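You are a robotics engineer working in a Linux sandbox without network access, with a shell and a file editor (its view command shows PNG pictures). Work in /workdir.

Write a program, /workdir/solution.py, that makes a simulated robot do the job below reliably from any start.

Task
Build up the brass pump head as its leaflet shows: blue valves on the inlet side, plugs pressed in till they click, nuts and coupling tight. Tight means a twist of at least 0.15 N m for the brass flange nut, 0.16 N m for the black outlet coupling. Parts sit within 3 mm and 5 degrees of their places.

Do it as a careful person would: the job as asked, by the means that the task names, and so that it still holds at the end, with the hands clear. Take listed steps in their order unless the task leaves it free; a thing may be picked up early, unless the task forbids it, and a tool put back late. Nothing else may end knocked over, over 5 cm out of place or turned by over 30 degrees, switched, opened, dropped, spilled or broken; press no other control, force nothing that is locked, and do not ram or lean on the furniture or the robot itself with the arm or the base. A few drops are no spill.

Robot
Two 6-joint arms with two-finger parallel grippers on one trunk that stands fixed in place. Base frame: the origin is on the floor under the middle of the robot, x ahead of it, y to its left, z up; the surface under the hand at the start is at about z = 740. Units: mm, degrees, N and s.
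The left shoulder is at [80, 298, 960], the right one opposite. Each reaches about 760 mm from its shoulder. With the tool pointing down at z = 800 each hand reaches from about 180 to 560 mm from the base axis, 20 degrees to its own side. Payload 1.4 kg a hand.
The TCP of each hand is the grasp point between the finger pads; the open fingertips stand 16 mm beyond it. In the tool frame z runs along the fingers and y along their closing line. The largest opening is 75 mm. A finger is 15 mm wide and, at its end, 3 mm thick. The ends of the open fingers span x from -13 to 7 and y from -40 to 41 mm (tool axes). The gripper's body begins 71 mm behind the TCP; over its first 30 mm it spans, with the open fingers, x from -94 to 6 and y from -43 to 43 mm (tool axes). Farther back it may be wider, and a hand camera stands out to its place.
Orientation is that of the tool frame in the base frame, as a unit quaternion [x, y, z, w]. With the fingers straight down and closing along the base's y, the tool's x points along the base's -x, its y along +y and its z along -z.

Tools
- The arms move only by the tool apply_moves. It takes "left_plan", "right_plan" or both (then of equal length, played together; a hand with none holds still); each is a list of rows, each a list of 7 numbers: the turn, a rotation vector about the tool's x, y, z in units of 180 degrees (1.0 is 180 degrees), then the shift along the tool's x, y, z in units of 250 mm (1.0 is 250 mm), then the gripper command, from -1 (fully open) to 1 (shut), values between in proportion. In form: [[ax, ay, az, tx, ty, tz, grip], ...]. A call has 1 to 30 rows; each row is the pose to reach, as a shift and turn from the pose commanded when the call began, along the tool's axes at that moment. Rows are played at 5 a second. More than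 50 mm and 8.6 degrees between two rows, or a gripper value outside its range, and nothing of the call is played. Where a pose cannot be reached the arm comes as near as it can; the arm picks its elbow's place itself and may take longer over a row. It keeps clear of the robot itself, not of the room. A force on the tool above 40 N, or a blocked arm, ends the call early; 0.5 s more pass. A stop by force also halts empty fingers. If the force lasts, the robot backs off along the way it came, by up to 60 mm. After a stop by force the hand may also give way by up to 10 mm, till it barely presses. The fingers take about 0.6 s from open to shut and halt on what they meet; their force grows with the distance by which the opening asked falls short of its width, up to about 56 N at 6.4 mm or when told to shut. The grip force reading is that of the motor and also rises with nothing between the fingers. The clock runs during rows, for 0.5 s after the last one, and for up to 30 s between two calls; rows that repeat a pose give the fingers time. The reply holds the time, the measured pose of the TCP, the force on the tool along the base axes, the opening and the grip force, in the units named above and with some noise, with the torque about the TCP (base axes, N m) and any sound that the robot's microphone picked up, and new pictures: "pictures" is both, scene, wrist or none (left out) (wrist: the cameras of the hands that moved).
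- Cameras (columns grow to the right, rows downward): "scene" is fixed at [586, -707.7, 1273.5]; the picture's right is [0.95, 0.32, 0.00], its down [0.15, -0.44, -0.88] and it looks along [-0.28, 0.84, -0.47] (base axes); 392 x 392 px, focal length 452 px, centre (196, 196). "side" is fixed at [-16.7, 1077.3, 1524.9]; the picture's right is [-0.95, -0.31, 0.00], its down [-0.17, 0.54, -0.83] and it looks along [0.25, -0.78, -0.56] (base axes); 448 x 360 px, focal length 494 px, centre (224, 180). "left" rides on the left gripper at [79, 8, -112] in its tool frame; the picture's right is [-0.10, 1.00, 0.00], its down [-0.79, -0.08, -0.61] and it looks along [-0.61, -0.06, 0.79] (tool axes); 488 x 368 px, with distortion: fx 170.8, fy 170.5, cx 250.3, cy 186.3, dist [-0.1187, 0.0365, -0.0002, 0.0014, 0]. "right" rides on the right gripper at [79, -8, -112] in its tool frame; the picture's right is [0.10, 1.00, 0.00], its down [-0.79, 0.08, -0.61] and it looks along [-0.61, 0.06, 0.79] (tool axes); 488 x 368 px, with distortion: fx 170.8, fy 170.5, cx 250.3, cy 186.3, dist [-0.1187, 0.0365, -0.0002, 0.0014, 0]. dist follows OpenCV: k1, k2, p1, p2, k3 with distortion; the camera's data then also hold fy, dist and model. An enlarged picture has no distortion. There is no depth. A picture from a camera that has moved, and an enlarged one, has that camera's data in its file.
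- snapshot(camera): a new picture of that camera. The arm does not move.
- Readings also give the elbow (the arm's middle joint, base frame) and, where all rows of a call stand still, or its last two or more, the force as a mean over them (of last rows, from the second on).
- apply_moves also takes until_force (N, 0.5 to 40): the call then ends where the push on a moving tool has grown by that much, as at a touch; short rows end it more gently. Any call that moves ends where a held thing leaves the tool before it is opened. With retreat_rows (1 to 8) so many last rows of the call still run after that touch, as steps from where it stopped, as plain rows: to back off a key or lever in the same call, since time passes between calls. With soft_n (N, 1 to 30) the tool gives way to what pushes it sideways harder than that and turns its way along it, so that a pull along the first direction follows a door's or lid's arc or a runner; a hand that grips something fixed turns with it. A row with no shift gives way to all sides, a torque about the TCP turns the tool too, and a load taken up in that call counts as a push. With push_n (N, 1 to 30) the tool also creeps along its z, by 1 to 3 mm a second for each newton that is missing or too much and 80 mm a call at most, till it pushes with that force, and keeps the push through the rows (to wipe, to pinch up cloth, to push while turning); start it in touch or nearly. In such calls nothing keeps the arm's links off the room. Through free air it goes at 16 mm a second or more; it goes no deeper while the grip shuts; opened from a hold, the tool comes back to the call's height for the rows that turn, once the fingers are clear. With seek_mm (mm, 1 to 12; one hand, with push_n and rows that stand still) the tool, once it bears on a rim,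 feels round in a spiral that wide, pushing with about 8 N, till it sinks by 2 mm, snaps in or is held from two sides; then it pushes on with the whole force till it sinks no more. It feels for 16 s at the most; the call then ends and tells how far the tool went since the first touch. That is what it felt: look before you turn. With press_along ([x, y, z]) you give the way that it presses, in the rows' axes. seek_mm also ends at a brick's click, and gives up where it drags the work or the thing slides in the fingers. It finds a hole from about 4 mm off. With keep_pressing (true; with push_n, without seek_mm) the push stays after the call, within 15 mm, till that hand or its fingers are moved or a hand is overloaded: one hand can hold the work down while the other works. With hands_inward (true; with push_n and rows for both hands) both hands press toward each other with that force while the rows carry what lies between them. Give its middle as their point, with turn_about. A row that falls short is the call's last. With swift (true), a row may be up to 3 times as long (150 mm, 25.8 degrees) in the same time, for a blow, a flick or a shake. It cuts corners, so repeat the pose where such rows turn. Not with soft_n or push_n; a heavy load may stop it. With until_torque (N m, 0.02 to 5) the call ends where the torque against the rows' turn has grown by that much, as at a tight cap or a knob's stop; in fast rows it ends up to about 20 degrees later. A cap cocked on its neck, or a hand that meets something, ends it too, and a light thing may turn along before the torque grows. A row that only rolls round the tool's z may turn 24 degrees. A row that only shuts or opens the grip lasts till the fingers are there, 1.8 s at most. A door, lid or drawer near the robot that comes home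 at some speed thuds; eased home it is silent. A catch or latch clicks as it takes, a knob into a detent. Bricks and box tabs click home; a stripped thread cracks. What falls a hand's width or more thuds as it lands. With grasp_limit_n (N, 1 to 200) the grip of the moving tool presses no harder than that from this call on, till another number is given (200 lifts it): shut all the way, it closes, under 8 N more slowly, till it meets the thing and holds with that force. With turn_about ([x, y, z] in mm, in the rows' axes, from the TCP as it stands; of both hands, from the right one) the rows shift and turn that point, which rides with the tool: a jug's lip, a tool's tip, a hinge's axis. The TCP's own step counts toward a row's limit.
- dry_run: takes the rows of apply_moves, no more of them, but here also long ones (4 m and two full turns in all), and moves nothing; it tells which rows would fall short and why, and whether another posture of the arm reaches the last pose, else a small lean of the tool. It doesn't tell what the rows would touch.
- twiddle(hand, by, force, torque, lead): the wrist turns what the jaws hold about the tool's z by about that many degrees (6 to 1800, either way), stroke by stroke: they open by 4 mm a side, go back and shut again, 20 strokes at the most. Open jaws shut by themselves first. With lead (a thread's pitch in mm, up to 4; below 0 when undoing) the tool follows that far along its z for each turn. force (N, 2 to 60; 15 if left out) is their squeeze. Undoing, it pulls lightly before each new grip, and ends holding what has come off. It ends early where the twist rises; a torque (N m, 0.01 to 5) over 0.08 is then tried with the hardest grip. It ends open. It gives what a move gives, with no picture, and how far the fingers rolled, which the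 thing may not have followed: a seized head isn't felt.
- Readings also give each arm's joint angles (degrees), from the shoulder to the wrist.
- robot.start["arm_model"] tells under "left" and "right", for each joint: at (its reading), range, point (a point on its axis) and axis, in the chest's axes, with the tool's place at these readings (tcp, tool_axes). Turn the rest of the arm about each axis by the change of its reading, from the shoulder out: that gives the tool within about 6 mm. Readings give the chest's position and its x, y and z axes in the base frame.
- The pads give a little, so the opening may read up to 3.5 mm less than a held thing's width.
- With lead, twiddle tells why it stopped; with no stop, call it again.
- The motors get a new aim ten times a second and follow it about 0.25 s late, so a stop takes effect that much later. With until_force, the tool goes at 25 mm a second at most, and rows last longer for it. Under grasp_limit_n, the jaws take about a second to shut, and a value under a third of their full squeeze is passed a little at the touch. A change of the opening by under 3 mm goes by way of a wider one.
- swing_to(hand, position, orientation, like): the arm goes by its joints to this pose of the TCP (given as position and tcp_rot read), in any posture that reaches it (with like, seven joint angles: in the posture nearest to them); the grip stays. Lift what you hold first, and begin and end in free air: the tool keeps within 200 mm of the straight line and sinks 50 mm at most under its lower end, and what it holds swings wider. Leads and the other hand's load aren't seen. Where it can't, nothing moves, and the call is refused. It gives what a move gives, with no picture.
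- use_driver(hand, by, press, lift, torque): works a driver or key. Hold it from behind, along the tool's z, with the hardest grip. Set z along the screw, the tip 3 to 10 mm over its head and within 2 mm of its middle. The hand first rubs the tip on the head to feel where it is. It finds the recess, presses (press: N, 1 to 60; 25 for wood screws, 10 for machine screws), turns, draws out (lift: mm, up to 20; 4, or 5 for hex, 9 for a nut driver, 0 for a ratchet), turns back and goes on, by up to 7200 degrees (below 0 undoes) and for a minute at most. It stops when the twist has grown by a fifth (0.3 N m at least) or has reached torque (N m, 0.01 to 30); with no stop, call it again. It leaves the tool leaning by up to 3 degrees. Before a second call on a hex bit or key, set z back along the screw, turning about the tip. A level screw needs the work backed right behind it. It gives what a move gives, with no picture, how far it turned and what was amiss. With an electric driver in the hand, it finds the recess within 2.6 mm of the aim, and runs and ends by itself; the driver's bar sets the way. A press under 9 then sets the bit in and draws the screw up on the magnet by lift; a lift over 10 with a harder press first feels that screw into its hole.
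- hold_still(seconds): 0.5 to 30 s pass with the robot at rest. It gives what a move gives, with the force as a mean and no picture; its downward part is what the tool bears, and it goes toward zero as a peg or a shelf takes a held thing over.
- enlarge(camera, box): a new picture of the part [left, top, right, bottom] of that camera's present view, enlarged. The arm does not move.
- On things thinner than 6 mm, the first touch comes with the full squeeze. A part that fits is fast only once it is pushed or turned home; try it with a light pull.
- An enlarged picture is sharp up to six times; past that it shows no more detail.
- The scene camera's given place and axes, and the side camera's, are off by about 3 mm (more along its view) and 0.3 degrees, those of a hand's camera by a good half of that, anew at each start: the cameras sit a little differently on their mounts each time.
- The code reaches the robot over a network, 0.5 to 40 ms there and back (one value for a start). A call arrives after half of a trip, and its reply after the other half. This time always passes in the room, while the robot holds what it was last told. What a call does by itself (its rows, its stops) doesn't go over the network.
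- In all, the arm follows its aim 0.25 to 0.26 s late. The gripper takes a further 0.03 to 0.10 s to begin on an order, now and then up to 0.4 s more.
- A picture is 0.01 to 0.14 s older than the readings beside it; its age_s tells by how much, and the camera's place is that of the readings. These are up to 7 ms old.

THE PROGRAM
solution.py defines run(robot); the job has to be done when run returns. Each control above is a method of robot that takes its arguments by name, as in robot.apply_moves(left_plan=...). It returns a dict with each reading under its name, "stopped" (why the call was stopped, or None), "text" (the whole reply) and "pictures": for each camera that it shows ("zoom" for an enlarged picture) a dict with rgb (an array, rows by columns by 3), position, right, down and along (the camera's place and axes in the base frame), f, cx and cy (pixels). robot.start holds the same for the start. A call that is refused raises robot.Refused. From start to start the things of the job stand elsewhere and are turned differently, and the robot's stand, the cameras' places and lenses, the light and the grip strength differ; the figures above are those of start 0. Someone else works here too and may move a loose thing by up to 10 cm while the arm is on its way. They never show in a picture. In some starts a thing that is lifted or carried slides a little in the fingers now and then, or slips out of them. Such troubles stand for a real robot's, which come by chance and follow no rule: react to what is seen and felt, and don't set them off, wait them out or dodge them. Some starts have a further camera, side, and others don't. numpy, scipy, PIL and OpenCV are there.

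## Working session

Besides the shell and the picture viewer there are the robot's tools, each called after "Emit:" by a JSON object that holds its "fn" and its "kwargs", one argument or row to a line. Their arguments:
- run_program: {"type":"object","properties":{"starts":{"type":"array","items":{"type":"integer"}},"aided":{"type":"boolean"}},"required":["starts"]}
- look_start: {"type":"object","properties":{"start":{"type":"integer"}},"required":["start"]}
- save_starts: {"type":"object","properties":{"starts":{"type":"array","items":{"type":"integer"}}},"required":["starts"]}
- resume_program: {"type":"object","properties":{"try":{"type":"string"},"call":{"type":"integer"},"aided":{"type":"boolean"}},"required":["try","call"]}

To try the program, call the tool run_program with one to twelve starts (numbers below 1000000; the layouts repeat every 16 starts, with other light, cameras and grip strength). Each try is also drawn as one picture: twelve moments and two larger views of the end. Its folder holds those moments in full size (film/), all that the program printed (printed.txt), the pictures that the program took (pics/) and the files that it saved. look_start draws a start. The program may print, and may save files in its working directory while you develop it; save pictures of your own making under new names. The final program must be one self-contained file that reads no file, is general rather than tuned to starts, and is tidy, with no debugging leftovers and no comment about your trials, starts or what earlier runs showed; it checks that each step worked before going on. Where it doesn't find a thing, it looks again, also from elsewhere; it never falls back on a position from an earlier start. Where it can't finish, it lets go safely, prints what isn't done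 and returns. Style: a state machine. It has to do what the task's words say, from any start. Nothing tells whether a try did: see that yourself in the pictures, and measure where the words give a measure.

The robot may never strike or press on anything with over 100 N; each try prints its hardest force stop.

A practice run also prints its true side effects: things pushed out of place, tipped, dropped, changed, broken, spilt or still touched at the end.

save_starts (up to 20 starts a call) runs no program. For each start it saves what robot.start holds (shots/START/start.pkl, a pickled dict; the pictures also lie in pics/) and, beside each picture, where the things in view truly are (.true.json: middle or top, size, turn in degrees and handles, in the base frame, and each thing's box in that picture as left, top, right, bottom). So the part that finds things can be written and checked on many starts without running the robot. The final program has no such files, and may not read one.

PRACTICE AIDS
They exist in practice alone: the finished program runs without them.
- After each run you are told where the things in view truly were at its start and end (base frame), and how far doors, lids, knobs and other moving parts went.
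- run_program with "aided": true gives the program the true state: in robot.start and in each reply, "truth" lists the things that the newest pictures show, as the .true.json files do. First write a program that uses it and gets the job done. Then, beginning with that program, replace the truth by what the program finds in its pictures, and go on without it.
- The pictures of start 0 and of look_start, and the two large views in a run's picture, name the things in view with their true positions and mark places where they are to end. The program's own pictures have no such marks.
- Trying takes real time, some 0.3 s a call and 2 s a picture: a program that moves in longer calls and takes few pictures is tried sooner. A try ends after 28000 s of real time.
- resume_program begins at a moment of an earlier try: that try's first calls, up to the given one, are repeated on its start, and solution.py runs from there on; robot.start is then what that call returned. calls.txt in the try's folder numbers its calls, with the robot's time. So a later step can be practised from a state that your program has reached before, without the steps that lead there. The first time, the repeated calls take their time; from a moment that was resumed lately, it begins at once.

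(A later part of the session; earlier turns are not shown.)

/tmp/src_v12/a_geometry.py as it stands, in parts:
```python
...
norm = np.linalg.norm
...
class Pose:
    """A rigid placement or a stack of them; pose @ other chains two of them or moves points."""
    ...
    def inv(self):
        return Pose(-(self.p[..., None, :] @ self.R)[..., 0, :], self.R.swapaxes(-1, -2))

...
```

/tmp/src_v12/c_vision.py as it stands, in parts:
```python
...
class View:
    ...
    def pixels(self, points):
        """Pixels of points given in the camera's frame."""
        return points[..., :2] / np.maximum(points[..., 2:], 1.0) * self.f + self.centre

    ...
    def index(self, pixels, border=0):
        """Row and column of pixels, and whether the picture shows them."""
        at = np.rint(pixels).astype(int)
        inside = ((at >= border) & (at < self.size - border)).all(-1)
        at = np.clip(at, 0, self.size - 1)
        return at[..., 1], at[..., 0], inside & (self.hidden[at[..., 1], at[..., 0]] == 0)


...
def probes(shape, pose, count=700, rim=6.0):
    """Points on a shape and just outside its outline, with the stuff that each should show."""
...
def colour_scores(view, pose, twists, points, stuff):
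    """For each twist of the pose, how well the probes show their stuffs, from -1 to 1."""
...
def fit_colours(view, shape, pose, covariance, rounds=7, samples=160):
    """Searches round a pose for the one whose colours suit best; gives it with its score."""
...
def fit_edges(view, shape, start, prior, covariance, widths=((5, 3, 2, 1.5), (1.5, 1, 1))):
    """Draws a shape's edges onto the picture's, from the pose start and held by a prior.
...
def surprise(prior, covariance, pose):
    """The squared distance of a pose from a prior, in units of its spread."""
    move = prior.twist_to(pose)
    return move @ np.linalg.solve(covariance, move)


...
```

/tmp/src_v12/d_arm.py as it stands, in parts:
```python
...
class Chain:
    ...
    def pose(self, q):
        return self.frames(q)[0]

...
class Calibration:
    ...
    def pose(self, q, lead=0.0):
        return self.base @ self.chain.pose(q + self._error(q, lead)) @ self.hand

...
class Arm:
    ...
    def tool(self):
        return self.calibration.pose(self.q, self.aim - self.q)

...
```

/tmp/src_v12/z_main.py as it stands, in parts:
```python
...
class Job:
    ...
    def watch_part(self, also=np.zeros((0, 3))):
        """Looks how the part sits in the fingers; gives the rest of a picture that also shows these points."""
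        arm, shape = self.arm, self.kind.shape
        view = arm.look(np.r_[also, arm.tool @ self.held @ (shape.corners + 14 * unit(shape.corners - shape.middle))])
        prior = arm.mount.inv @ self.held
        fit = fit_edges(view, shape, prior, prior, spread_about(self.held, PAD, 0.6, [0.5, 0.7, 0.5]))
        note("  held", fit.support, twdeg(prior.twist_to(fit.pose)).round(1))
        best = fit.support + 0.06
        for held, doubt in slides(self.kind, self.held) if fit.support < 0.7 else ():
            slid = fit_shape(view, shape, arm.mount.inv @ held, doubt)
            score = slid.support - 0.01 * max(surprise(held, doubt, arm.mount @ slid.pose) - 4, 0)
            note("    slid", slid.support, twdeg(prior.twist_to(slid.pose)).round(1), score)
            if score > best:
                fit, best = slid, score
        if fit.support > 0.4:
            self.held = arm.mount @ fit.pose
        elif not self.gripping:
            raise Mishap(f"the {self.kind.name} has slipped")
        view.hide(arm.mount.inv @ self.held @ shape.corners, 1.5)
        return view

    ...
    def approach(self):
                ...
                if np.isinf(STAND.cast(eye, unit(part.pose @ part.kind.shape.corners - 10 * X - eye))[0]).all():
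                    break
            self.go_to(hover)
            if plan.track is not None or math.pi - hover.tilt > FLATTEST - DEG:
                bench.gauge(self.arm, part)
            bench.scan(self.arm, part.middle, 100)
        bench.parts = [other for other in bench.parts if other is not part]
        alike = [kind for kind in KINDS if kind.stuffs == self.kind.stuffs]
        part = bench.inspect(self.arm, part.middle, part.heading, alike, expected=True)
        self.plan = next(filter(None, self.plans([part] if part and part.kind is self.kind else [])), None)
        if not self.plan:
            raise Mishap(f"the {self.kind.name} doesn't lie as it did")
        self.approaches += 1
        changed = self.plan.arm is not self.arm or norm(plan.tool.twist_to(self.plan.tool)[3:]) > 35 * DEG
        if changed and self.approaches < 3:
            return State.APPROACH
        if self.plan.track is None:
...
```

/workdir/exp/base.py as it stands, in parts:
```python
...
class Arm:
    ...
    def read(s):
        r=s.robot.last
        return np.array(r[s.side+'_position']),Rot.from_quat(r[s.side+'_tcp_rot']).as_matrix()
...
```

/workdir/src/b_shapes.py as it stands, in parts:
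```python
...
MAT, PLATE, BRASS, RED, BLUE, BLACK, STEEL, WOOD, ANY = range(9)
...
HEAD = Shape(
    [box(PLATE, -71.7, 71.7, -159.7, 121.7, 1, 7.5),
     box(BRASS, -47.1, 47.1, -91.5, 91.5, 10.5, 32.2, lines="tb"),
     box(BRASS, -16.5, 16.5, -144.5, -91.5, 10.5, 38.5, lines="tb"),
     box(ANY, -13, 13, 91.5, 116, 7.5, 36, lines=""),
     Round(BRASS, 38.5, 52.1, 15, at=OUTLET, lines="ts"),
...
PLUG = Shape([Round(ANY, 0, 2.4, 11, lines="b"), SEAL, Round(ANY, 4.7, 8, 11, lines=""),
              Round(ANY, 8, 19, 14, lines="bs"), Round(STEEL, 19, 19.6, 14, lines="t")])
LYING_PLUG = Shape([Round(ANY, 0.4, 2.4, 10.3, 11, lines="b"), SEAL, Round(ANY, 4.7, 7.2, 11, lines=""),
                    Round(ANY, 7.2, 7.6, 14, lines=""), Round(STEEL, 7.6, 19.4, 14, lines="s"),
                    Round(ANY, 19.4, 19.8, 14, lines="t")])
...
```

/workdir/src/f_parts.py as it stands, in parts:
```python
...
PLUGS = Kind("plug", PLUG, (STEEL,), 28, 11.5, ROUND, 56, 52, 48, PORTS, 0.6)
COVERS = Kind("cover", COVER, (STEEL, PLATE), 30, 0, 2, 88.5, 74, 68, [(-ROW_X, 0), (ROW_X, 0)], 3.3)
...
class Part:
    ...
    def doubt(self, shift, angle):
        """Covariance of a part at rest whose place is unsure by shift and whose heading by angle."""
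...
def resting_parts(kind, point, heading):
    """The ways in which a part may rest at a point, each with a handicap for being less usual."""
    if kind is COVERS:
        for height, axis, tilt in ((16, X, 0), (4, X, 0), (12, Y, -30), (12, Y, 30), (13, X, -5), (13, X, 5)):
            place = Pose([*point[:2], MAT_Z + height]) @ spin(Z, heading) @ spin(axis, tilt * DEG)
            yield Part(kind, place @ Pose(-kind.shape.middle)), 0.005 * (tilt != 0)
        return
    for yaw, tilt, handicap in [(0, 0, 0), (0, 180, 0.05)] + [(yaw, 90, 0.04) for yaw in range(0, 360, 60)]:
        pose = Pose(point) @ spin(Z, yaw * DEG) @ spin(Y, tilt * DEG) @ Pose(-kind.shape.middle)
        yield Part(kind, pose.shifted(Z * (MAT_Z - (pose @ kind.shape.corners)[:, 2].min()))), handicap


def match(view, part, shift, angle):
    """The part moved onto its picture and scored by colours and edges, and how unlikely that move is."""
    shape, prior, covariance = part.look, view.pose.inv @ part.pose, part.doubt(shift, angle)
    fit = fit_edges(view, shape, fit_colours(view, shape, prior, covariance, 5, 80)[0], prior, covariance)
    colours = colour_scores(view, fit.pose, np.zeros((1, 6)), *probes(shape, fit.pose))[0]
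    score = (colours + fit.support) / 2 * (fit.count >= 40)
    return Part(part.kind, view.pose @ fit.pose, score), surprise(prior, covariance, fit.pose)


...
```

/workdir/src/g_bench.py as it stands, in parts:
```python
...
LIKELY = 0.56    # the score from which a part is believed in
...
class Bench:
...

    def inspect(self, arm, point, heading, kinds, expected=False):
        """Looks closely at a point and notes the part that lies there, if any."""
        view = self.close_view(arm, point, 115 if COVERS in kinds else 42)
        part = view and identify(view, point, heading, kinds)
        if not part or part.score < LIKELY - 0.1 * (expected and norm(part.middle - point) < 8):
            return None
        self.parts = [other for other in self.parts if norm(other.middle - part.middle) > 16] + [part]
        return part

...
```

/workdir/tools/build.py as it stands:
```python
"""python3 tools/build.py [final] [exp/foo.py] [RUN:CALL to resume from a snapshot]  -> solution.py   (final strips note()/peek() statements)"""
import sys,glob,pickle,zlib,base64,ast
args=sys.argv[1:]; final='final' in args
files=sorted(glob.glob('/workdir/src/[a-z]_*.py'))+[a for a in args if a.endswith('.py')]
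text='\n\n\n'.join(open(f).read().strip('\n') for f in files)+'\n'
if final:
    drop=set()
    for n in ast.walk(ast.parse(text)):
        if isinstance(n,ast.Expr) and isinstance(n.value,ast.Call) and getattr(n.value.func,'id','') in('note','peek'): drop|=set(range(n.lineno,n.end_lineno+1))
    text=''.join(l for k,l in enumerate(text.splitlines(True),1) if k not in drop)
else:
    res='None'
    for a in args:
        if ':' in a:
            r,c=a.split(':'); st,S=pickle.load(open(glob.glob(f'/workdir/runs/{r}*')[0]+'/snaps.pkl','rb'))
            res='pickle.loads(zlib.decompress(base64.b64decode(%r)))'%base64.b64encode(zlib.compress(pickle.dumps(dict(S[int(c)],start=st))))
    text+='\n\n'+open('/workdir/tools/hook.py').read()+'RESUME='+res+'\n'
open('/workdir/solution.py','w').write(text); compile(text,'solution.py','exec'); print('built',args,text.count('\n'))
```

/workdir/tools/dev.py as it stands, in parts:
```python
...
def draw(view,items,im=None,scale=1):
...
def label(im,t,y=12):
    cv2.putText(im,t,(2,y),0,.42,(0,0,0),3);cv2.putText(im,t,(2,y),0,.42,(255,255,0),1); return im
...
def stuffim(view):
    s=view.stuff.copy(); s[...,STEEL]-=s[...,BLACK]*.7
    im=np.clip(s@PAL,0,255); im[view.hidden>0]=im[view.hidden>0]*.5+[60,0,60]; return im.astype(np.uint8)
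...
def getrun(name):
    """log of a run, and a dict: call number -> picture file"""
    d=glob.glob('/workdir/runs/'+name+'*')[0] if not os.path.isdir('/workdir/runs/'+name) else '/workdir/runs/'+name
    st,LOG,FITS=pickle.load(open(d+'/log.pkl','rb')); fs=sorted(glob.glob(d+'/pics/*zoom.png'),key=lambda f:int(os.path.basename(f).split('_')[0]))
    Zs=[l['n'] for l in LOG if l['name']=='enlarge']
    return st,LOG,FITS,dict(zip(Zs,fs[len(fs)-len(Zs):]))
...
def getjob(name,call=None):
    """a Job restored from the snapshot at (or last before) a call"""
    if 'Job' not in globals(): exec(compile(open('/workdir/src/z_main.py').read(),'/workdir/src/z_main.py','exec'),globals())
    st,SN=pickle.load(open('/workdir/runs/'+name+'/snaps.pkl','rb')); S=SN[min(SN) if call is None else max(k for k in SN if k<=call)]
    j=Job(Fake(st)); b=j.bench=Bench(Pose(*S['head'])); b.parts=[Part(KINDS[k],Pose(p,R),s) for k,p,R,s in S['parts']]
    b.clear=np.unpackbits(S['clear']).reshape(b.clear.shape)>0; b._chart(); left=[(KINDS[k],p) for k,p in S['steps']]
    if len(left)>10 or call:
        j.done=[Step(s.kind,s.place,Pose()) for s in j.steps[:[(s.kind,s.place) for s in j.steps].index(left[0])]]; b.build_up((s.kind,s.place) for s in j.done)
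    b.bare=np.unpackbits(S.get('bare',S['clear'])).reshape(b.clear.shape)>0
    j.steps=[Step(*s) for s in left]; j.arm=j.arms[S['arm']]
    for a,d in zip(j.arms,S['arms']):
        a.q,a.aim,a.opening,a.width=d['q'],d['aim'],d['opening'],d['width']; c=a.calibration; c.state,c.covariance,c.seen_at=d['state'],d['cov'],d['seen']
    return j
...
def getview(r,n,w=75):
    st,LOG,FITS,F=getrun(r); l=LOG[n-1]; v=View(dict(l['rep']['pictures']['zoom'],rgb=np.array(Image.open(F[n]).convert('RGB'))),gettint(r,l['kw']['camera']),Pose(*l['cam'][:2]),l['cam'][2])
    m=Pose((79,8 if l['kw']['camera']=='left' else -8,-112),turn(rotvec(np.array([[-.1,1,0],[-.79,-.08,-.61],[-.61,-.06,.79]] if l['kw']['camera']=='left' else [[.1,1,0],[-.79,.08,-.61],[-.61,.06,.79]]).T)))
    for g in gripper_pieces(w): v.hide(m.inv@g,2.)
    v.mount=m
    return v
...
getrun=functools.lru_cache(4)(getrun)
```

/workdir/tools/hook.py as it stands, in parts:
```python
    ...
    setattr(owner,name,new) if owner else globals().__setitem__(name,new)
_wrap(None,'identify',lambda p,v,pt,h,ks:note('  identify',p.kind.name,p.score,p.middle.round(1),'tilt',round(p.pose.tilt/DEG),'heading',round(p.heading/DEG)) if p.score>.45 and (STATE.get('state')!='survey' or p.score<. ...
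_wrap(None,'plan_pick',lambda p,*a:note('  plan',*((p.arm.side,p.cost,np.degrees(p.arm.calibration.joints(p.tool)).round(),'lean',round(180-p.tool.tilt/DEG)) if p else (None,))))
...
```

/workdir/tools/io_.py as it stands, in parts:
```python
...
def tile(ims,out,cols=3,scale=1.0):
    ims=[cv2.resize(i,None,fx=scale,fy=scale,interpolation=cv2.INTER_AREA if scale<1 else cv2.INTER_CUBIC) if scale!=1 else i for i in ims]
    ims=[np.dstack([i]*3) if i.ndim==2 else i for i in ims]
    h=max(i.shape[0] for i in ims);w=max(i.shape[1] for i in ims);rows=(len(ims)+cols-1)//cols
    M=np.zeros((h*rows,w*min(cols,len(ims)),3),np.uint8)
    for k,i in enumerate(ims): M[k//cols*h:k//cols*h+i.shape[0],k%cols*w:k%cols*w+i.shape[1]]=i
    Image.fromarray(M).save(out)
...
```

View /workdir/view/ev.png

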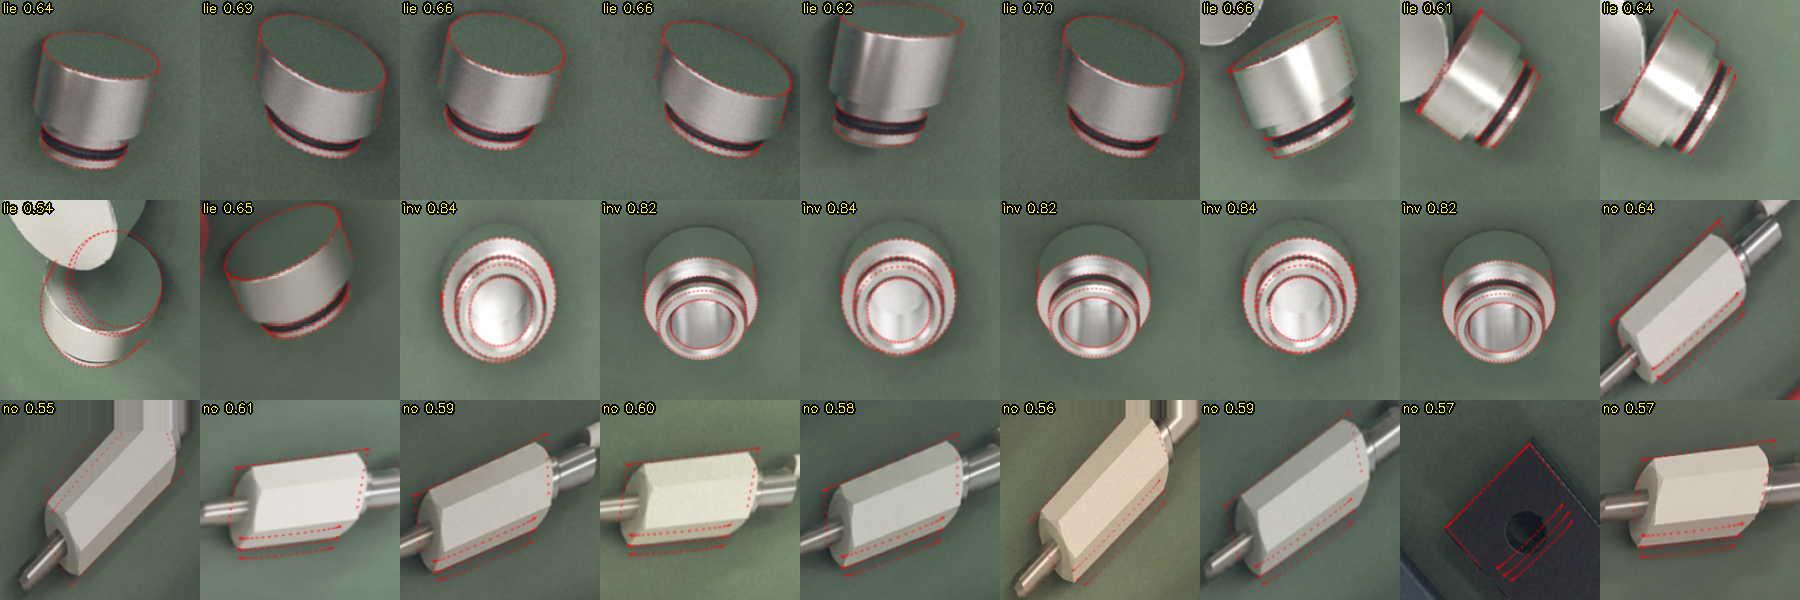

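```bash
cd /workdir && python3 - <<'E'
p='src/f_parts.py'; s=open(p).read()
s=s.replace('''    for yaw, tilt, handicap in [(0, 0, 0), (0, 180, 0.05)] + [(yaw, 90, 0.04) for yaw in range(0, 360, 60)]:
''','''    upturned = -0.06 if kind is PLUGS else 0.05    # an upturned plug also suits the upright one's outline
    for yaw, tilt, handicap in [(0, 0, 0), (0, 180, upturned)] + [(yaw, 90, 0.04) for yaw in range(0, 360, 60)]:
''')
old=s[s.index('def match('):]
new='''def seal_contrast(view, points, stuff):
    """How much darker a plug's seal shows than its steel, for probes in the camera's frame."""
    tone = view.tone[view.index(view.pixels(points))[:2]]
    steel, seal = tone[stuff == STEEL], tone[stuff == BLACK]
    return np.median(steel) - np.median(seal) if min(len(steel), len(seal)) > 7 else 0.35


def match(view, part, shift, angle):
    """The part moved onto its picture and scored by colours and edges, and how unlikely that move is."""
    shape, prior, covariance = part.look, view.pose.inv @ part.pose, part.doubt(shift, angle)
    fit = fit_edges(view, shape, fit_colours(view, shape, prior, covariance, 5, 80)[0], prior, covariance)
    points, stuff = probes(shape, fit.pose)
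    score = (colour_scores(view, fit.pose, np.zeros((1, 6)), points, stuff)[0] + fit.support) / 2 * (fit.count >= 40)
    if shape is LYING_PLUG:    # only its seal tells it from any grey block
        score += 0.4 * min(seal_contrast(view, fit.pose @ points, stuff) - 0.45, 0.15)
    return Part(part.kind, view.pose @ fit.pose, score), surprise(prior, covariance, fit.pose)


def identify(view, point, heading, kinds, expected=None):
    """The part that best explains what a picture shows at a point, where one may have been seen lying before."""
    rated = []
    for kind in kinds:
        for guess, handicap in resting_parts(kind, point, heading):
            part, unlikely = match(view, guess, 6, 5 if kind is COVERS else 25)
            rated.append((part.score - handicap - 0.008 * unlikely * (kind is COVERS), part))
    if expected and expected.lying:
        part = match(view, expected, 3, 4)[0]
        rated.append((part.score, part))
    return max(rated, key=lambda pair: pair[0])[1]
'''
s=s.replace(old,new); open(p,'w').write(s)
p='src/g_bench.py'; s=open(p).read()
s=s.replace('''kinds, expected=False):''','''kinds, expected=None):''').replace('''        part = view and identify(view, point, heading, kinds)
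        if not part or part.score < LIKELY - 0.1 * (expected and norm(part.middle - point) < 8):''','''        part = view and identify(view, point, heading, kinds, expected)
        if not part or part.score < LIKELY - 0.1 * (expected is not None and norm(part.middle - point) < 8):''')
open(p,'w').write(s)
p='src/z_main.py'; s=open(p).read()
s=s.replace("alike, expected=True)","alike, expected=part)"); open(p,'w').write(s)
E
cat > /tmp/reg.py <<'E'
from dev import *
from multiprocessing import Pool
def one(r):
    st,LOG,FITS,P=getrun(r); out=[]; by={}
    for f in FITS: by.setdefault(f['n'],{})[f['name']]=f
    for n,d in by.items():
        if 'PLUG' not in d or 'COUPLING' not in d or n not in P or max(f['support'] for k,f in d.items() if 'PLUG' in k)<.3: continue
        v=getview(r,n); v.hidden=cv2.imdecode(d['PLUG']['hidden'],0); v.pose=Pose(*d['PLUG']['cam'])
        pt=v.pose@Pose(*d['PLUG']['prior'])@PLUG.middle; pt[2]=751
        G=list(resting_parts(PLUGS,pt,0)); R=[match(v,g,6,25)[0] for g,h in G]; k=int(np.argmax([p.score-h for p,(g,h) in zip(R,G)])); b=R[k]
        if b.score<.5: continue
        if b.upright: out.append((b.score,R[1].score-b.score,max(p.score for p in R[2:])-b.score)); continue
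        im=draw(v,[(b.look,v.pose.inv@b.pose,(255,0,0))]); c=v.pixels(v.pose.inv@pt); s=30*v.f/(v.pose.inv@pt)[2]
        im=cv2.resize(cv2.getRectSubPix(im,(int(2*s),)*2,tuple(c)),(170,170),interpolation=cv2.INTER_AREA)
        label(im,f"{np.degrees(b.pose.tilt):.0f} {b.score:.2f} up {R[0].score:.2f}"); label(im,f'{r[:3]}/{r[9:]} {n}',164); out.append((b.score,im))
    return out
if __name__=='__main__':
    O=sum(Pool(2).map(one,sys.argv[1:],1),[]); U=np.array([o for o in O if len(o)==3]); D=sorted([o for o in O if len(o)==2],key=lambda o:-o[0])
    print('upright',len(U),np.percentile(U,[0,50,95,99,100],axis=0),'other',len(D)); tile([o[1] for o in D[:40]],'view/reg.png',10)
E
time ./py /tmp/reg.py $(ls runs | grep -E "^(032|041)_"); ./py tools/raw.py 041_start164 165 204 | grep -E "w 5[0-9][0-9]"
```

```text
upright 326 [[ 0.53 -0.41 -0.46]
 [ 0.8  -0.2  -0.34]
 [ 0.85 -0.15 -0.19]
 [ 0.91 -0.14 -0.17]
 [ 0.91 -0.14 -0.15]] other 32
167 221.1s at [ 369. -198.] w 574 196_zoom.png cam [ 320. -202. 1070.]
172 226.4s at [231. -33.] w 572 201_zoom.png cam [ 198.  -74. 1072.]
175 229.3s at [497. -41.] w 560 205_zoom.png cam [ 355. -114. 1042.]
177 231.9s at [396.  -8.] w 510 207_zoom.png cam [ 332. -238. 1041.]
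178 232.3s at [ 484. -208.] w 553 208_zoom.png cam [ 332. -238. 1041.]
183 237.4s at [ 225. -210.] w 578 213_zoom.png cam [ 179. -231. 1071.]
190 247.9s at [216. 161.] w 581 221_zoom.png cam [ 187.  198. 1071.]
193 250.7s at [476. 162.] w 557 224_zoom.png cam [ 335.  212. 1044.]
197 254.3s at [483. 328.] w 573 228_zoom.png cam [ 383.  328. 1060.]
201 260.5s at [415. -12.] w 517 233_zoom.png cam [ 170.  322. 1072.]
202 260.9s at [218. 327.] w 579 234_zoom.png cam [ 170.  322. 1072.]
real	2m31.982s
user	4m52.340s
sys	0m1.135s
```

View /workdir/view/reg.png

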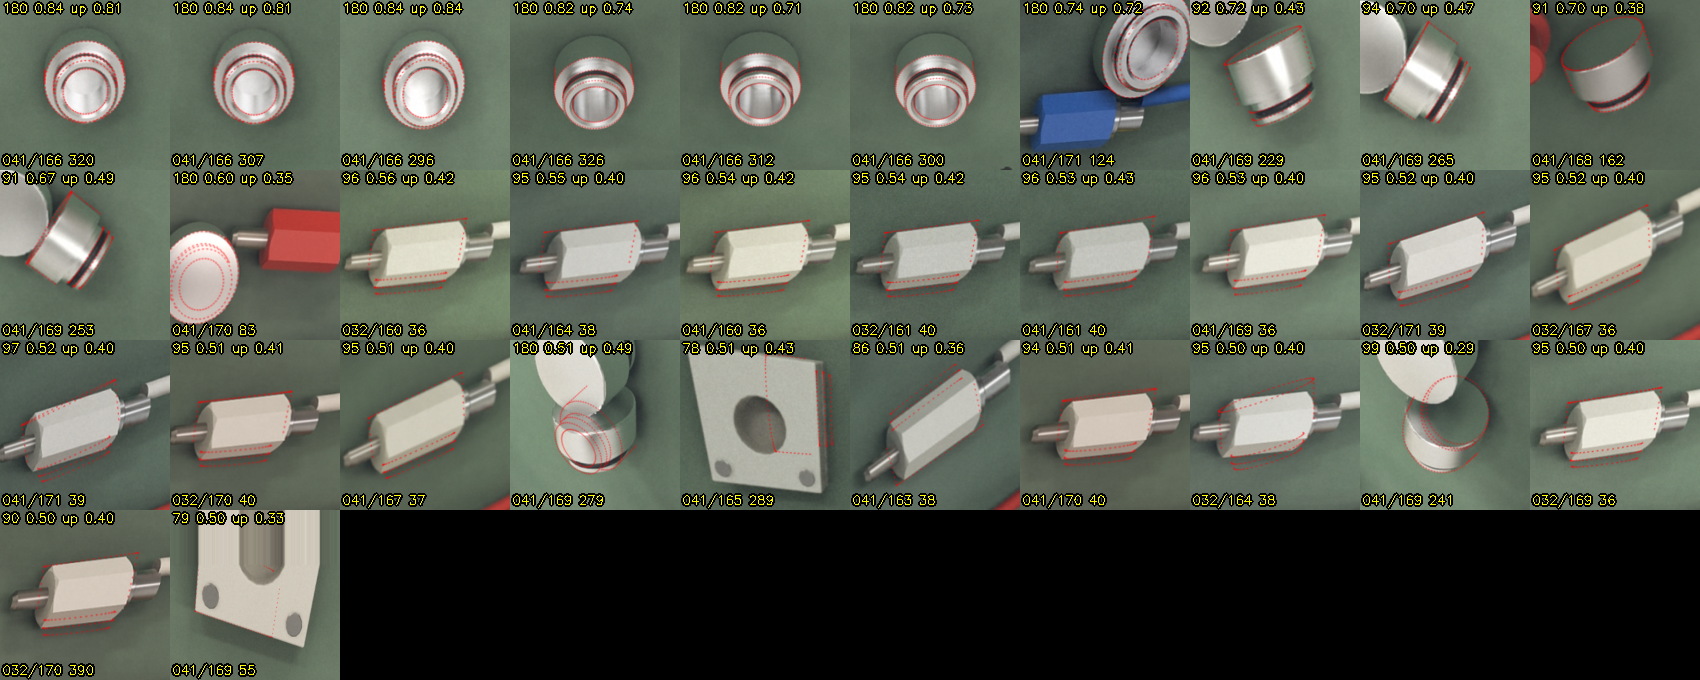

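```bash
cd /workdir && sed -i 's/score += 0.4 \* min(seal_contrast(view, fit.pose @ points, stuff) - 0.45, 0.15)/score += 0.5 * min(seal_contrast(view, fit.pose @ points, stuff) - 0.5, 0.1)/; s/> 7 else 0.35/> 7 else 0.4/' src/f_parts.py && ./py - <<'E'
from dev import *
st,LOG,FITS,P=getrun('041_start164'); ims=[]
for n in sorted(P):
    if n<165: continue
    v=getview('041_start164',n); px=v.pixels(v.pose.inv@np.array([550.,-317,753]))
    if v.index(px)[2] and v.size[0]/v.f>.9:
        im=v.rgb.astype(np.uint8).copy(); cv2.circle(im,tuple(px.astype(int)),25,(255,0,0)); ims+=[label(im,str(n)),stuffim(v)]
tile(ims[:8],'view/v1.png',4)
E
```

```text
(no output)
```

View /workdir/view/v1.png

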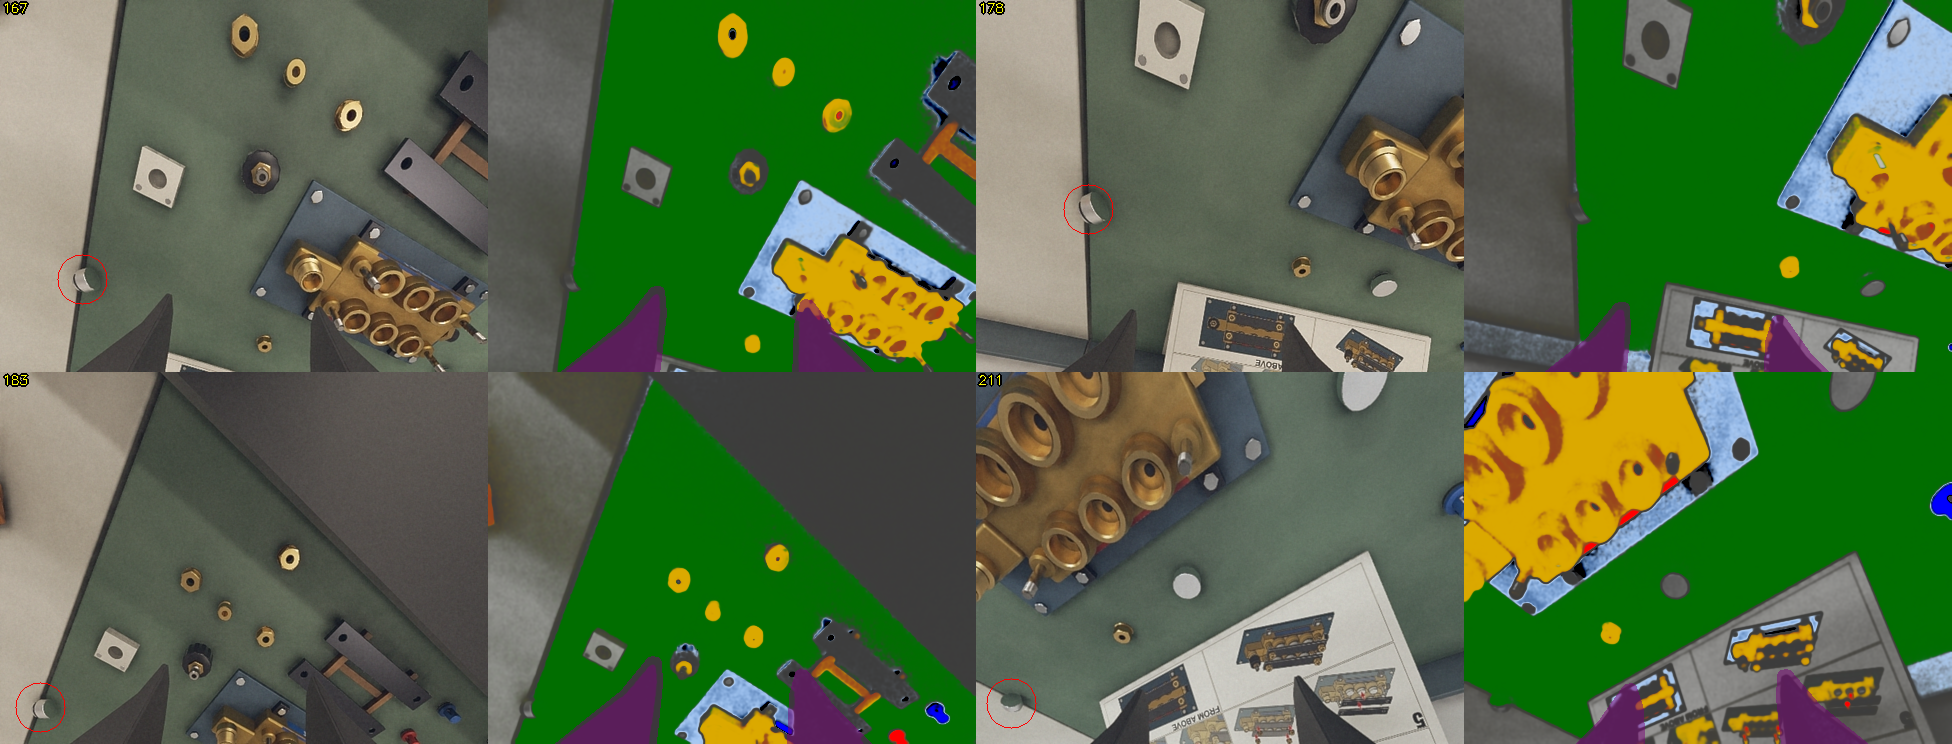

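Emit:
{"fn": "save_starts", "kwargs": {
  "starts": [206]
}}

```text
shots/206: start.pkl, pics/000_scene.true.json, pics/000_right.true.json, pics/000_left.true.json, pics/000_side.true.json
```

```bash
cd /workdir && cat > exp/x17.py <<'E'
CAP=700
_choose=Job.choose
def _ch(j):
    j.done=[]; return _choose(j)
Job.choose=_ch
_search=Job.search
def _se(j):
    j.bench.built=HEAD
    if not hasattr(j,'others'): j.others=[p.middle for p in j.bench.parts if p.kind is j.kind]
    return _search(j)
Job.search=_se
_recover=Job.recover
def _re(j):
    if j.last_seen is None: j.last_seen=j.arm.tool.p
    return _recover(j)
Job.recover=_re
_plans=Job.plans
def _p(j,parts):
    parts=[p for p in j.bench.parts if p.kind is j.kind]
    yield from _plans(j,sorted([p for p in parts if min([norm(p.middle-o) for o in j.others]+[99])>14],key=lambda p:-p.score)[:1])
Job.plans=_p
def _c(j): print('got it'); return None
Job.carry=_c
E
python3 tools/build.py exp/x17.py 041_start166:291
```

```text
built ['exp/x17.py', '041_start166:291'] 2396
```

Emit:
{"fn": "resume_program", "kwargs": {
  "try": "041_start166",
  "call": 291
}}

```text
start 166: the program ran to its end; ended at 395 s after 5 calls; force stops 0; side effects: none; picture: runs/043_start166/film.png
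truly, at the start (base frame, mm): blue check valve middle [414.0, 183.0, 755.0], turned -119.0 degrees; blue check valve middle [347.0, 183.0, 755.0], turned 83.0 degrees; blue check valve middle [386.0, 120.0, 755.0], turned -56.0 degrees; black valve cover middle [269.0, -36.0, 756.0], turned -81.0 degrees; red check valve middle [308.0, 263.0, 755.0], turned -134.0 degrees; red check valve middle [284.0, 190.0, 755.0], turned -130.0 degrees; red check valve middle [261.0, 271.0, 755.0], turned -122.0 degrees; black valve cover middle [331.0, -34.0, 756.0], turned -87.0 degrees; large jetter middle [353.0, -239.0, 753.0], turned -149.0 degrees; valve plug middle [411.0, 273.0, 750.0], turned 92.0 degrees; valve plug middle [560.0, 321.0, 750.0], turned 7.0 degrees; valve plug middle [326.0, 100.0, 750.0], turned -109.0 degrees; brass flange nut middle [288.0, -170.0, 747.0], turned -110.0 degrees; brass flange nut middle [494.0, -224.0, 747.0], turned -29.0 degrees; valve plug middle [474.0, 290.0, 750.0], turned 100.0 degrees; valve plug middle [528.0, 134.0, 750.0], turned 21.0 degrees
truly, at the end (base frame, mm): blue check valve middle [414.0, 183.0, 755.0], turned -119.0 degrees; blue check valve middle [347.0, 183.0, 755.0], turned 83.0 degrees; blue check valve middle [386.0, 120.0, 755.0], turned -56.0 degrees; black valve cover middle [269.0, -36.0, 756.0], turned -81.0 degrees; red check valve middle [308.0, 263.0, 755.0], turned -134.0 degrees; red check valve middle [284.0, 190.0, 755.0], turned -130.0 degrees; red check valve middle [261.0, 271.0, 755.0], turned -122.0 degrees; black valve cover middle [331.0, -34.0, 756.0], turned -87.0 degrees; large jetter middle [353.0, -239.0, 753.0], turned -149.0 degrees; valve plug middle [411.0, 273.0,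 750.0], turned 92.0 degrees; valve plug middle [560.0, 321.0, 750.0], turned 7.0 degrees; valve plug middle [326.0, 100.0, 750.0], turned -109.0 degrees; brass flange nut middle [288.0, -170.0, 747.0], turned -110.0 degrees; brass flange nut middle [494.0, -224.0, 747.0], turned -29.0 degrees; valve plug middle [474.0, 290.0, 750.0], turned 100.0 degrees; valve plug middle [528.0, 134.0, 750.0], turned 21.0 degrees
n.py", line 2390, in run
    try: _run(robot)
         ~~~~^^^^^^^
  File "solution.py", line 2276, in run
    state = getattr(job, state.name.lower())()
  File "solution.py", line 2381, in new
    try: r=old(j)
           ~~~^^^
  File "solution.py", line 2291, in _se
    return _search(j)
  File "solution.py", line 1948, in search
    self.look_down(self.arm if at_hand else self.best_lookout(point), point)
    ~~~~~~~~~~~~~~^^^^^^^^^^^^^^^^^^^^^^^^^^^^^^^^^^^^^^^^^^^^^^^^^^^^^^^^^^
  File "solution.py", line 1839, in look_down
    self.bench.scan(arm, point, 190)
    ~~~~~~~~~~~~~~~^^^^^^^^^^^^^^^^^
  File "solution.py", line 1202, in scan
    self.inspect(arm, point, (angle + 90 * (size[0] > size[1])) * DEG, kinds)
    ~~~~~~~~~~~~^^^^^^^^^^^^^^^^^^^^^^^^^^^^^^^^^^^^^^^^^^^^^^^^^^^^^^^^^^^^^
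  File "solution.py", line 1160, in inspect
    part = view and identify(view, point, heading, kinds, expected)
                    ~~~~~~~~^^^^^^^^^^^^^^^^^^^^^^^^^^^^^^^^^^^^^^^
  File "solution.py", line 2349, in new
    def new(*a,**k): r=old(*a,**k); after(r,*a); return r
                                    ~~~~~^^^^^^
TypeError: <lambda>() takes 5 positional arguments but 6 were given

calls 5 sim 394 real 6 cpu 2
```

```bash
cd /workdir; d=$(ls -td runs/042* | head -1); grep -v ">> swing" $d/notes.txt | cut -c1-150 | head -100
```

```text
ls: cannot access 'runs/042*': No such file or directory
grep: /notes.txt: No such file or directory
```

```bash
cd /workdir && sed -i "s/lambda p,v,pt,h,ks:note/lambda p,*a:note/" tools/hook.py && python3 tools/build.py exp/x17.py 041_start166:291
```

```text
built ['exp/x17.py', '041_start166:291'] 2396
```

Emit:
{"fn": "resume_program", "kwargs": {
  "try": "041_start166",
  "call": 291
}}

```text
start 166: the program ran to its end; ended at 630 s after 157 calls; force stops 0; side effects: ph plug5 is still touched; picture: runs/044_start166/film.png
truly, at the start (base frame, mm): blue check valve middle [414.0, 183.0, 755.0], turned -119.0 degrees; blue check valve middle [347.0, 183.0, 755.0], turned 83.0 degrees; blue check valve middle [386.0, 120.0, 755.0], turned -56.0 degrees; black valve cover middle [269.0, -36.0, 756.0], turned -81.0 degrees; red check valve middle [308.0, 263.0, 755.0], turned -134.0 degrees; red check valve middle [284.0, 190.0, 755.0], turned -130.0 degrees; red check valve middle [261.0, 271.0, 755.0], turned -122.0 degrees; black valve cover middle [331.0, -34.0, 756.0], turned -87.0 degrees; large jetter middle [353.0, -239.0, 753.0], turned -149.0 degrees; valve plug middle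 [411.0, 273.0, 750.0], turned 92.0 degrees; valve plug middle [560.0, 321.0, 750.0], turned 7.0 degrees; valve plug middle [326.0, 100.0, 750.0], turned -109.0 degrees; brass flange nut middle [288.0, -170.0, 747.0], turned -110.0 degrees; brass flange nut middle [494.0, -224.0, 747.0], turned -29.0 degrees; valve plug middle [474.0, 290.0, 750.0], turned 100.0 degrees; valve plug middle [528.0, 134.0, 750.0], turned 21.0 degrees
truly, at the end (base frame, mm): blue check valve middle [414.0, 183.0, 755.0], turned -119.0 degrees; blue check valve middle [347.0, 183.0, 755.0], turned 83.0 degrees; blue check valve middle [386.0, 120.0, 755.0], turned -56.0 degrees; black valve cover middle [269.0, -36.0, 756.0], turned -81.0 degrees; red check valve middle [308.0, 263.0, 755.0], turned -134.0 degrees; red check valve middle [284.0, 190.0, 755.0], turned -130.0 degrees; red check valve middle [261.0, 271.0, 755.0], turned -122.0 degrees; black valve cover middle [331.0, -34.0, 756.0], turned -87.0 degrees; large jetter middle [353.0, -239.0, 753.0], turned -149.0 degrees; valve plug middle [411.0, 273.0, 750.0], turned 92.0 degrees; valve plug middle [560.0, 321.0, 750.0], turned 7.0 degrees; valve plug middle [326.0, 100.0, 750.0], turned -109.0 degrees; brass flange nut middle [288.0, -170.0, 747.0], turned -110.0 degrees; brass flange nut middle [494.0, -224.0, 747.0], turned -29.0 degrees; valve plug middle [474.0, 290.0, 750.0], turned 100.0 degrees; valve plug middle [528.0, 134.0, 750.0], turned 21.0 degrees
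No plug can be taken.
APPROACH: the plug doesn't lie as it did
GRASP: the fingers didn't close on the plug
got it
calls 157 sim 630 real 285 cpu 72
```

```bash
cd /workdir; d=$(ls -td runs/04* | head -1); grep -v ">> swing" $d/notes.txt | cut -c1-150 | head -100
```

```text
[0 0s] RECOVER
[1 392s] SEARCH
[5 394s]   identify plug 0.84 [481.1 219.7 749.8] tilt 180 heading -180
[5 394s] CHOOSE plug (-27.0, -43.0)
[5 394s]   plan left 45.83 [-14. 32. 139. -44. -9. -8.] lean 50
[5 394s] APPROACH
[9 402s]   identify plug 0.76 [475.2 220.4 749.7] tilt 180 heading -180
[9 402s]   plan left 45.61 [-15. 32. 141. -45. -9. -9.] lean 50
[9 402s] GRASP
[11 410s]   down [1.52 1.18 2.52]
[12 411s]   width 25.40
[14 414s]   held 0.38 [0.2 -0.5 0.3 -0.2 0.7 -0.]
[14 414s]     slid 0.38 [1. -0.5 0.2 -0.2 0.8 -0.] 0.38
[14 414s] SET_DOWN
[14 414s]   spot [254.24 103.57 766.6] 43.83 lean 20.53 tilt 108.96
[17 422s]   set [-2.62 3.97 0.33]
[20 426s] SEARCH
[24 429s]   identify cover 0.48 [170.9 -22.3 752.7] tilt 6 heading 1
[26 429s]   identify plug 0.54 [256. 109.9 754.9] tilt 72 heading 151
[26 429s] CHOOSE plug (-27.0, -43.0)
[26 429s] SURVEY
[42 445s]   identify plug 0.62 [255.9 110.6 755.6] tilt 71 heading 149
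[64 471s]   parts [3, 3, 7, 2, 4, 1, 1] [455.07 -15.37 740.]
[64 471s] CHOOSE plug (-27.0, -43.0)
[64 471s]   plan right 10.77 [63. 52. 77. 52. 10. 94.] lean 10
[64 471s] APPROACH
[68 481s]   identify cover 0.60 [170.1 75.3 754.2] tilt 41 heading 0
[69 481s] MISHAP the plug doesn't lie as it did
[69 481s] RECOVER
[70 485s] SEARCH
[74 488s]   identify plug 0.56 [255.7 108.6 753.3] tilt 72 heading 146
[74 488s] CHOOSE plug (-27.0, -43.0)
[74 488s]   plan left 41.99 [-44. 25. 126. 26. 2. -9.] lean 0
[74 488s] APPROACH
[80 502s]   identify plug 0.55 [254.8 108.8 753.7] tilt 71 heading 148
[80 502s]   plan left 11.71 [-45. 17. 137. 13. -0. -13.] lean 10
[80 502s] GRASP
[82 511s]    >> apply_moves left hand out of reach, approached as far as the arm can: row 13 (row 13: the arm would meet the robot's body; short by 5.
[83 511s]   down [0.73 0.83 7.52]
[84 512s] MISHAP the fingers didn't close on the plug
[84 512s] RECOVER
[85 514s] SEARCH
[90 517s]   identify plug 0.67 [261.9 102.1 752.8] tilt 91 heading 146
[91 517s] CHOOSE plug (-27.0, -43.0)
[91 517s]   plan left 42.17 [-43. 37. 110. 42. 4. -8.] lean 12
[91 517s] APPROACH
[95 526s]   identify plug 0.68 [259.5 103.7 753.] tilt 90 heading 146
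[95 526s]   plan left 41.90 [-43. 37. 111. 41. 4. -8.] lean 12
[95 526s] GRASP
[96 532s]   down [1.24 -2.59 0.32]
[97 532s]   width 27.10
[99 534s]   held 0.42 [0.3 0.7 -0. -0. -1.4 -0.]
[99 534s]     slid 0.42 [0.3 0.7 0. -0. -1.6 -0.] 0.42
[99 534s] SET_DOWN
[99 534s]   spot [246.46 109.69 764.83] 39.79 lean 9.80 tilt 90.00
[102 541s]   set [-2.12 2.42 -0.72]
[104 544s] SEARCH
[109 546s]   identify plug 0.71 [245.5 109.5 753.8] tilt 90 heading 121
[110 546s] CHOOSE plug (-27.0, -43.0)
[110 546s]   plan left 41.72 [-48. 24. 129. 24. 2. 12.] lean 0
[110 546s] APPROACH
[116 554s]   identify plug 0.67 [245.3 109.6 754.1] tilt 91 heading 121
[116 554s]   plan left 41.39 [-48. 24. 129. 25. 2. 12.] lean 0
[116 554s] GRASP
[117 563s]   down [2.04 -0.85 1.02]
[118 563s]   width 25.70
[120 566s]   held 0.36 [0.2 0.5 0.6 -0.1 -0.7 0.]
[120 566s]     slid 0.38 [0.1 0.3 0.8 -1.1 -2.1 0.] 0.38
[120 566s] SET_DOWN
[120 566s]   spot [482.48 228.73 765.67] 39.44 lean 0.05 tilt 90.00
[123 574s]   set [-0.94 0.42 -0.98]
[125 576s] SEARCH
[129 579s]   identify plug 0.71 [484.9 223.6 753.9] tilt 91 heading 180
[131 579s] CHOOSE plug (-27.0, -43.0)
[131 579s]   plan left 7.69 [-14. 31. 140. -44. -8. -8.] lean 50
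[131 579s] APPROACH
[135 589s]   identify plug 0.65 [482.8 224.6 752.3] tilt 92 heading 180
[135 589s]   plan left 7.04 [-14. 31. 141. -45. -9. -8.] lean 50
[135 589s] GRASP
[136 596s]   down [0.37 1.78 1.74]
[137 598s]   width 26.70
[139 600s]   held 0.45 [-0.3 0.8 0.1 0.2 0.4 0.]
[139 600s]     slid 0.48 [0.9 0.8 1.1 0.4 -4.5 0.1] 0.48
[139 600s] SET_DOWN
[139 600s]   spot [465.08 162.67 766.17] 4.60 lean 32.40 tilt 9.50
[142 609s]   set [-4.39 -2.93 -1.09]
[144 612s] SEARCH
[148 616s]   identify plug 0.83 [460.2 155. 749.8] tilt 0 heading 0
[149 616s] CHOOSE plug (-27.0, -43.0)
[149 616s]   plan left 5.47 [-21. 36. 107. 16. -5. -19.] lean 20
[149 616s] APPROACH
[153 623s]   identify plug 0.78 [459. 154.8 749.8] tilt 0 heading 0
[153 623s]   plan left 5.08 [-21. 36. 107. 16. -5. -19.] lean 20
[153 623s] GRASP
[154 628s]   down [1.91 1.68 0.62]
[155 628s]   width 25.70
[157 630s]   held 0.53 [-0.7 -0.3 -0.4 0.4 -0.1 0.]
[157 630s]     slid 0.52 [-1.6 -0.2 0.3 0.5 -0.2 0.] 0.52
[157 630s] CARRY
```

```bash
cd /workdir && python3 - <<'E'
p='src/f_parts.py'; s=open(p).read()
s=s.replace('''    for yaw, tilt, handicap in [(0, 0, 0), (0, 180, upturned)] + [(yaw, 90, 0.04) for yaw in range(0, 360, 60)]:
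''','''    lying = [(yaw, tilt, 0.04) for yaw in range(0, 360, 60) for tilt in ((90, 69) if kind is PLUGS else (90,))]
    for yaw, tilt, handicap in [(0, 0, 0), (0, 180, upturned)] + lying:
''')
open(p,'w').write(s)
p='src/z_main.py'; s=open(p).read()
s=s.replace("arm, shape = self.arm, self.kind.shape\n","arm, shape = self.arm, Part(self.kind, self.arm.tool @ self.held).look\n"); open(p,'w').write(s)
E
grep -n "\.look$" src/*.py; time ./py /tmp/reg.py 044_start166 $(ls runs | grep -E "^(041)_"); python3 tools/build.py exp/x17.py 041_start166:291
```

```text
src/z_main.py:182:        arm, shape = self.arm, Part(self.kind, self.arm.tool @ self.held).look
upright 183 [[ 0.53 -0.41 -0.47]
 [ 0.81 -0.19 -0.23]
 [ 0.85 -0.14 -0.16]
 [ 0.91 -0.14 -0.15]
 [ 0.91 -0.14 -0.11]] other 28
built ['exp/x17.py', '041_start166:291'] 2397
real	2m10.843s
user	4m4.151s
sys	0m0.684s
```

View /workdir/view/reg.png

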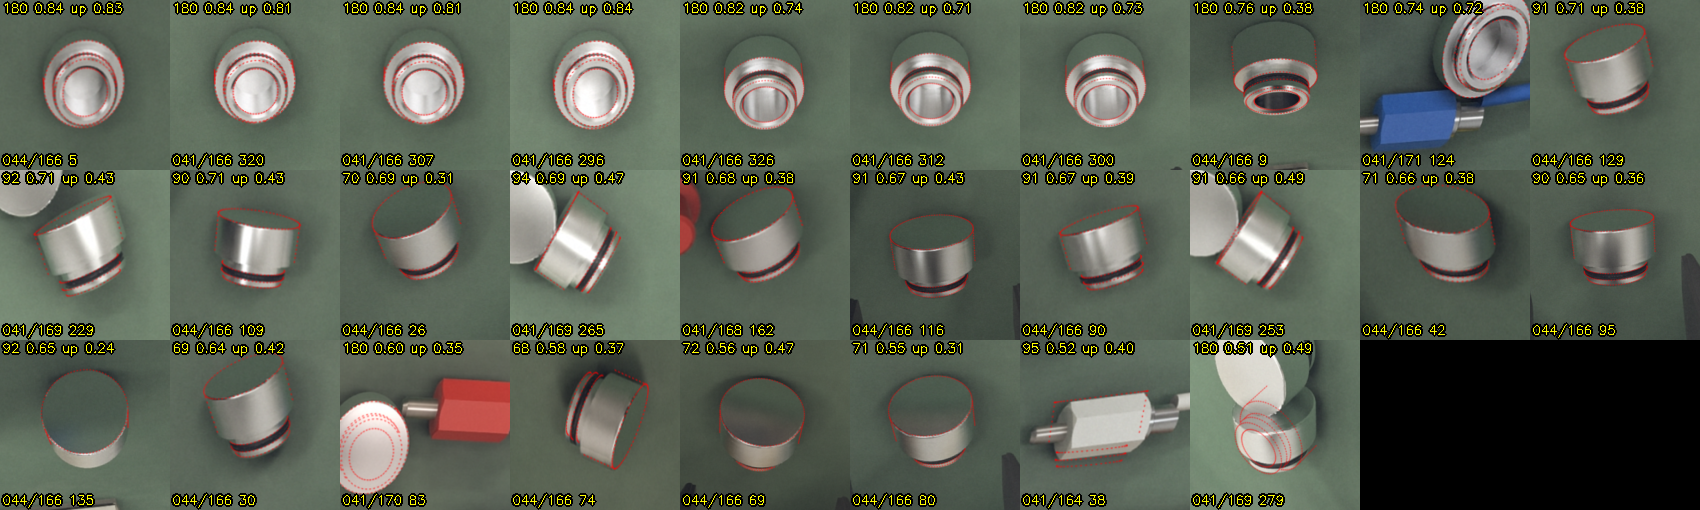

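Emit:
{"fn": "resume_program", "kwargs": {
  "try": "041_start166",
  "call": 291
}}

```text
start 166: the program ran to its end; ended at 489 s after 56 calls; force stops 0; side effects: ph plug5 is still touched; picture: runs/045_start166/film.png
truly, at the start (base frame, mm): blue check valve middle [414.0, 183.0, 755.0], turned -119.0 degrees; blue check valve middle [347.0, 183.0, 755.0], turned 83.0 degrees; blue check valve middle [386.0, 120.0, 755.0], turned -56.0 degrees; black valve cover middle [269.0, -36.0, 756.0], turned -81.0 degrees; red check valve middle [308.0, 263.0, 755.0], turned -134.0 degrees; red check valve middle [284.0, 190.0, 755.0], turned -130.0 degrees; red check valve middle [261.0, 271.0, 755.0], turned -122.0 degrees; black valve cover middle [331.0, -34.0, 756.0], turned -87.0 degrees; large jetter middle [353.0, -239.0, 753.0], turned -149.0 degrees; valve plug middle [411.0, 273.0, 750.0], turned 92.0 degrees; valve plug middle [560.0, 321.0, 750.0], turned 7.0 degrees; valve plug middle [326.0, 100.0, 750.0], turned -109.0 degrees; brass flange nut middle [288.0, -170.0, 747.0], turned -110.0 degrees; brass flange nut middle [494.0, -224.0, 747.0], turned -29.0 degrees; valve plug middle [474.0, 290.0, 750.0], turned 100.0 degrees; valve plug middle [528.0, 134.0, 750.0], turned 21.0 degrees
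truly, at the end (base frame, mm): blue check valve middle [414.0, 183.0, 755.0], turned -119.0 degrees; blue check valve middle [347.0, 183.0, 755.0], turned 83.0 degrees; blue check valve middle [386.0, 120.0, 755.0], turned -56.0 degrees; black valve cover middle [269.0, -36.0, 756.0], turned -81.0 degrees; red check valve middle [308.0, 263.0, 755.0], turned -134.0 degrees; red check valve middle [284.0, 190.0, 755.0], turned -130.0 degrees; red check valve middle [261.0, 271.0, 755.0], turned -122.0 degrees; black valve cover middle [331.0, -34.0, 756.0], turned -87.0 degrees; large jetter middle [353.0, -239.0, 753.0], turned -149.0 degrees; valve plug middle [411.0, 273.0, 750.0], turned 92.0 degrees; valve plug middle [560.0, 321.0, 750.0], turned 7.0 degrees; valve plug middle [326.0, 100.0, 750.0], turned -109.0 degrees; brass flange nut middle [288.0, -170.0, 747.0], turned -110.0 degrees; brass flange nut middle [494.0, -224.0, 747.0], turned -29.0 degrees; valve plug middle [474.0, 290.0, 750.0], turned 100.0 degrees; valve plug middle [528.0, 134.0, 750.0], turned 21.0 degrees
got it
calls 56 sim 489 real 105 cpu 25
```

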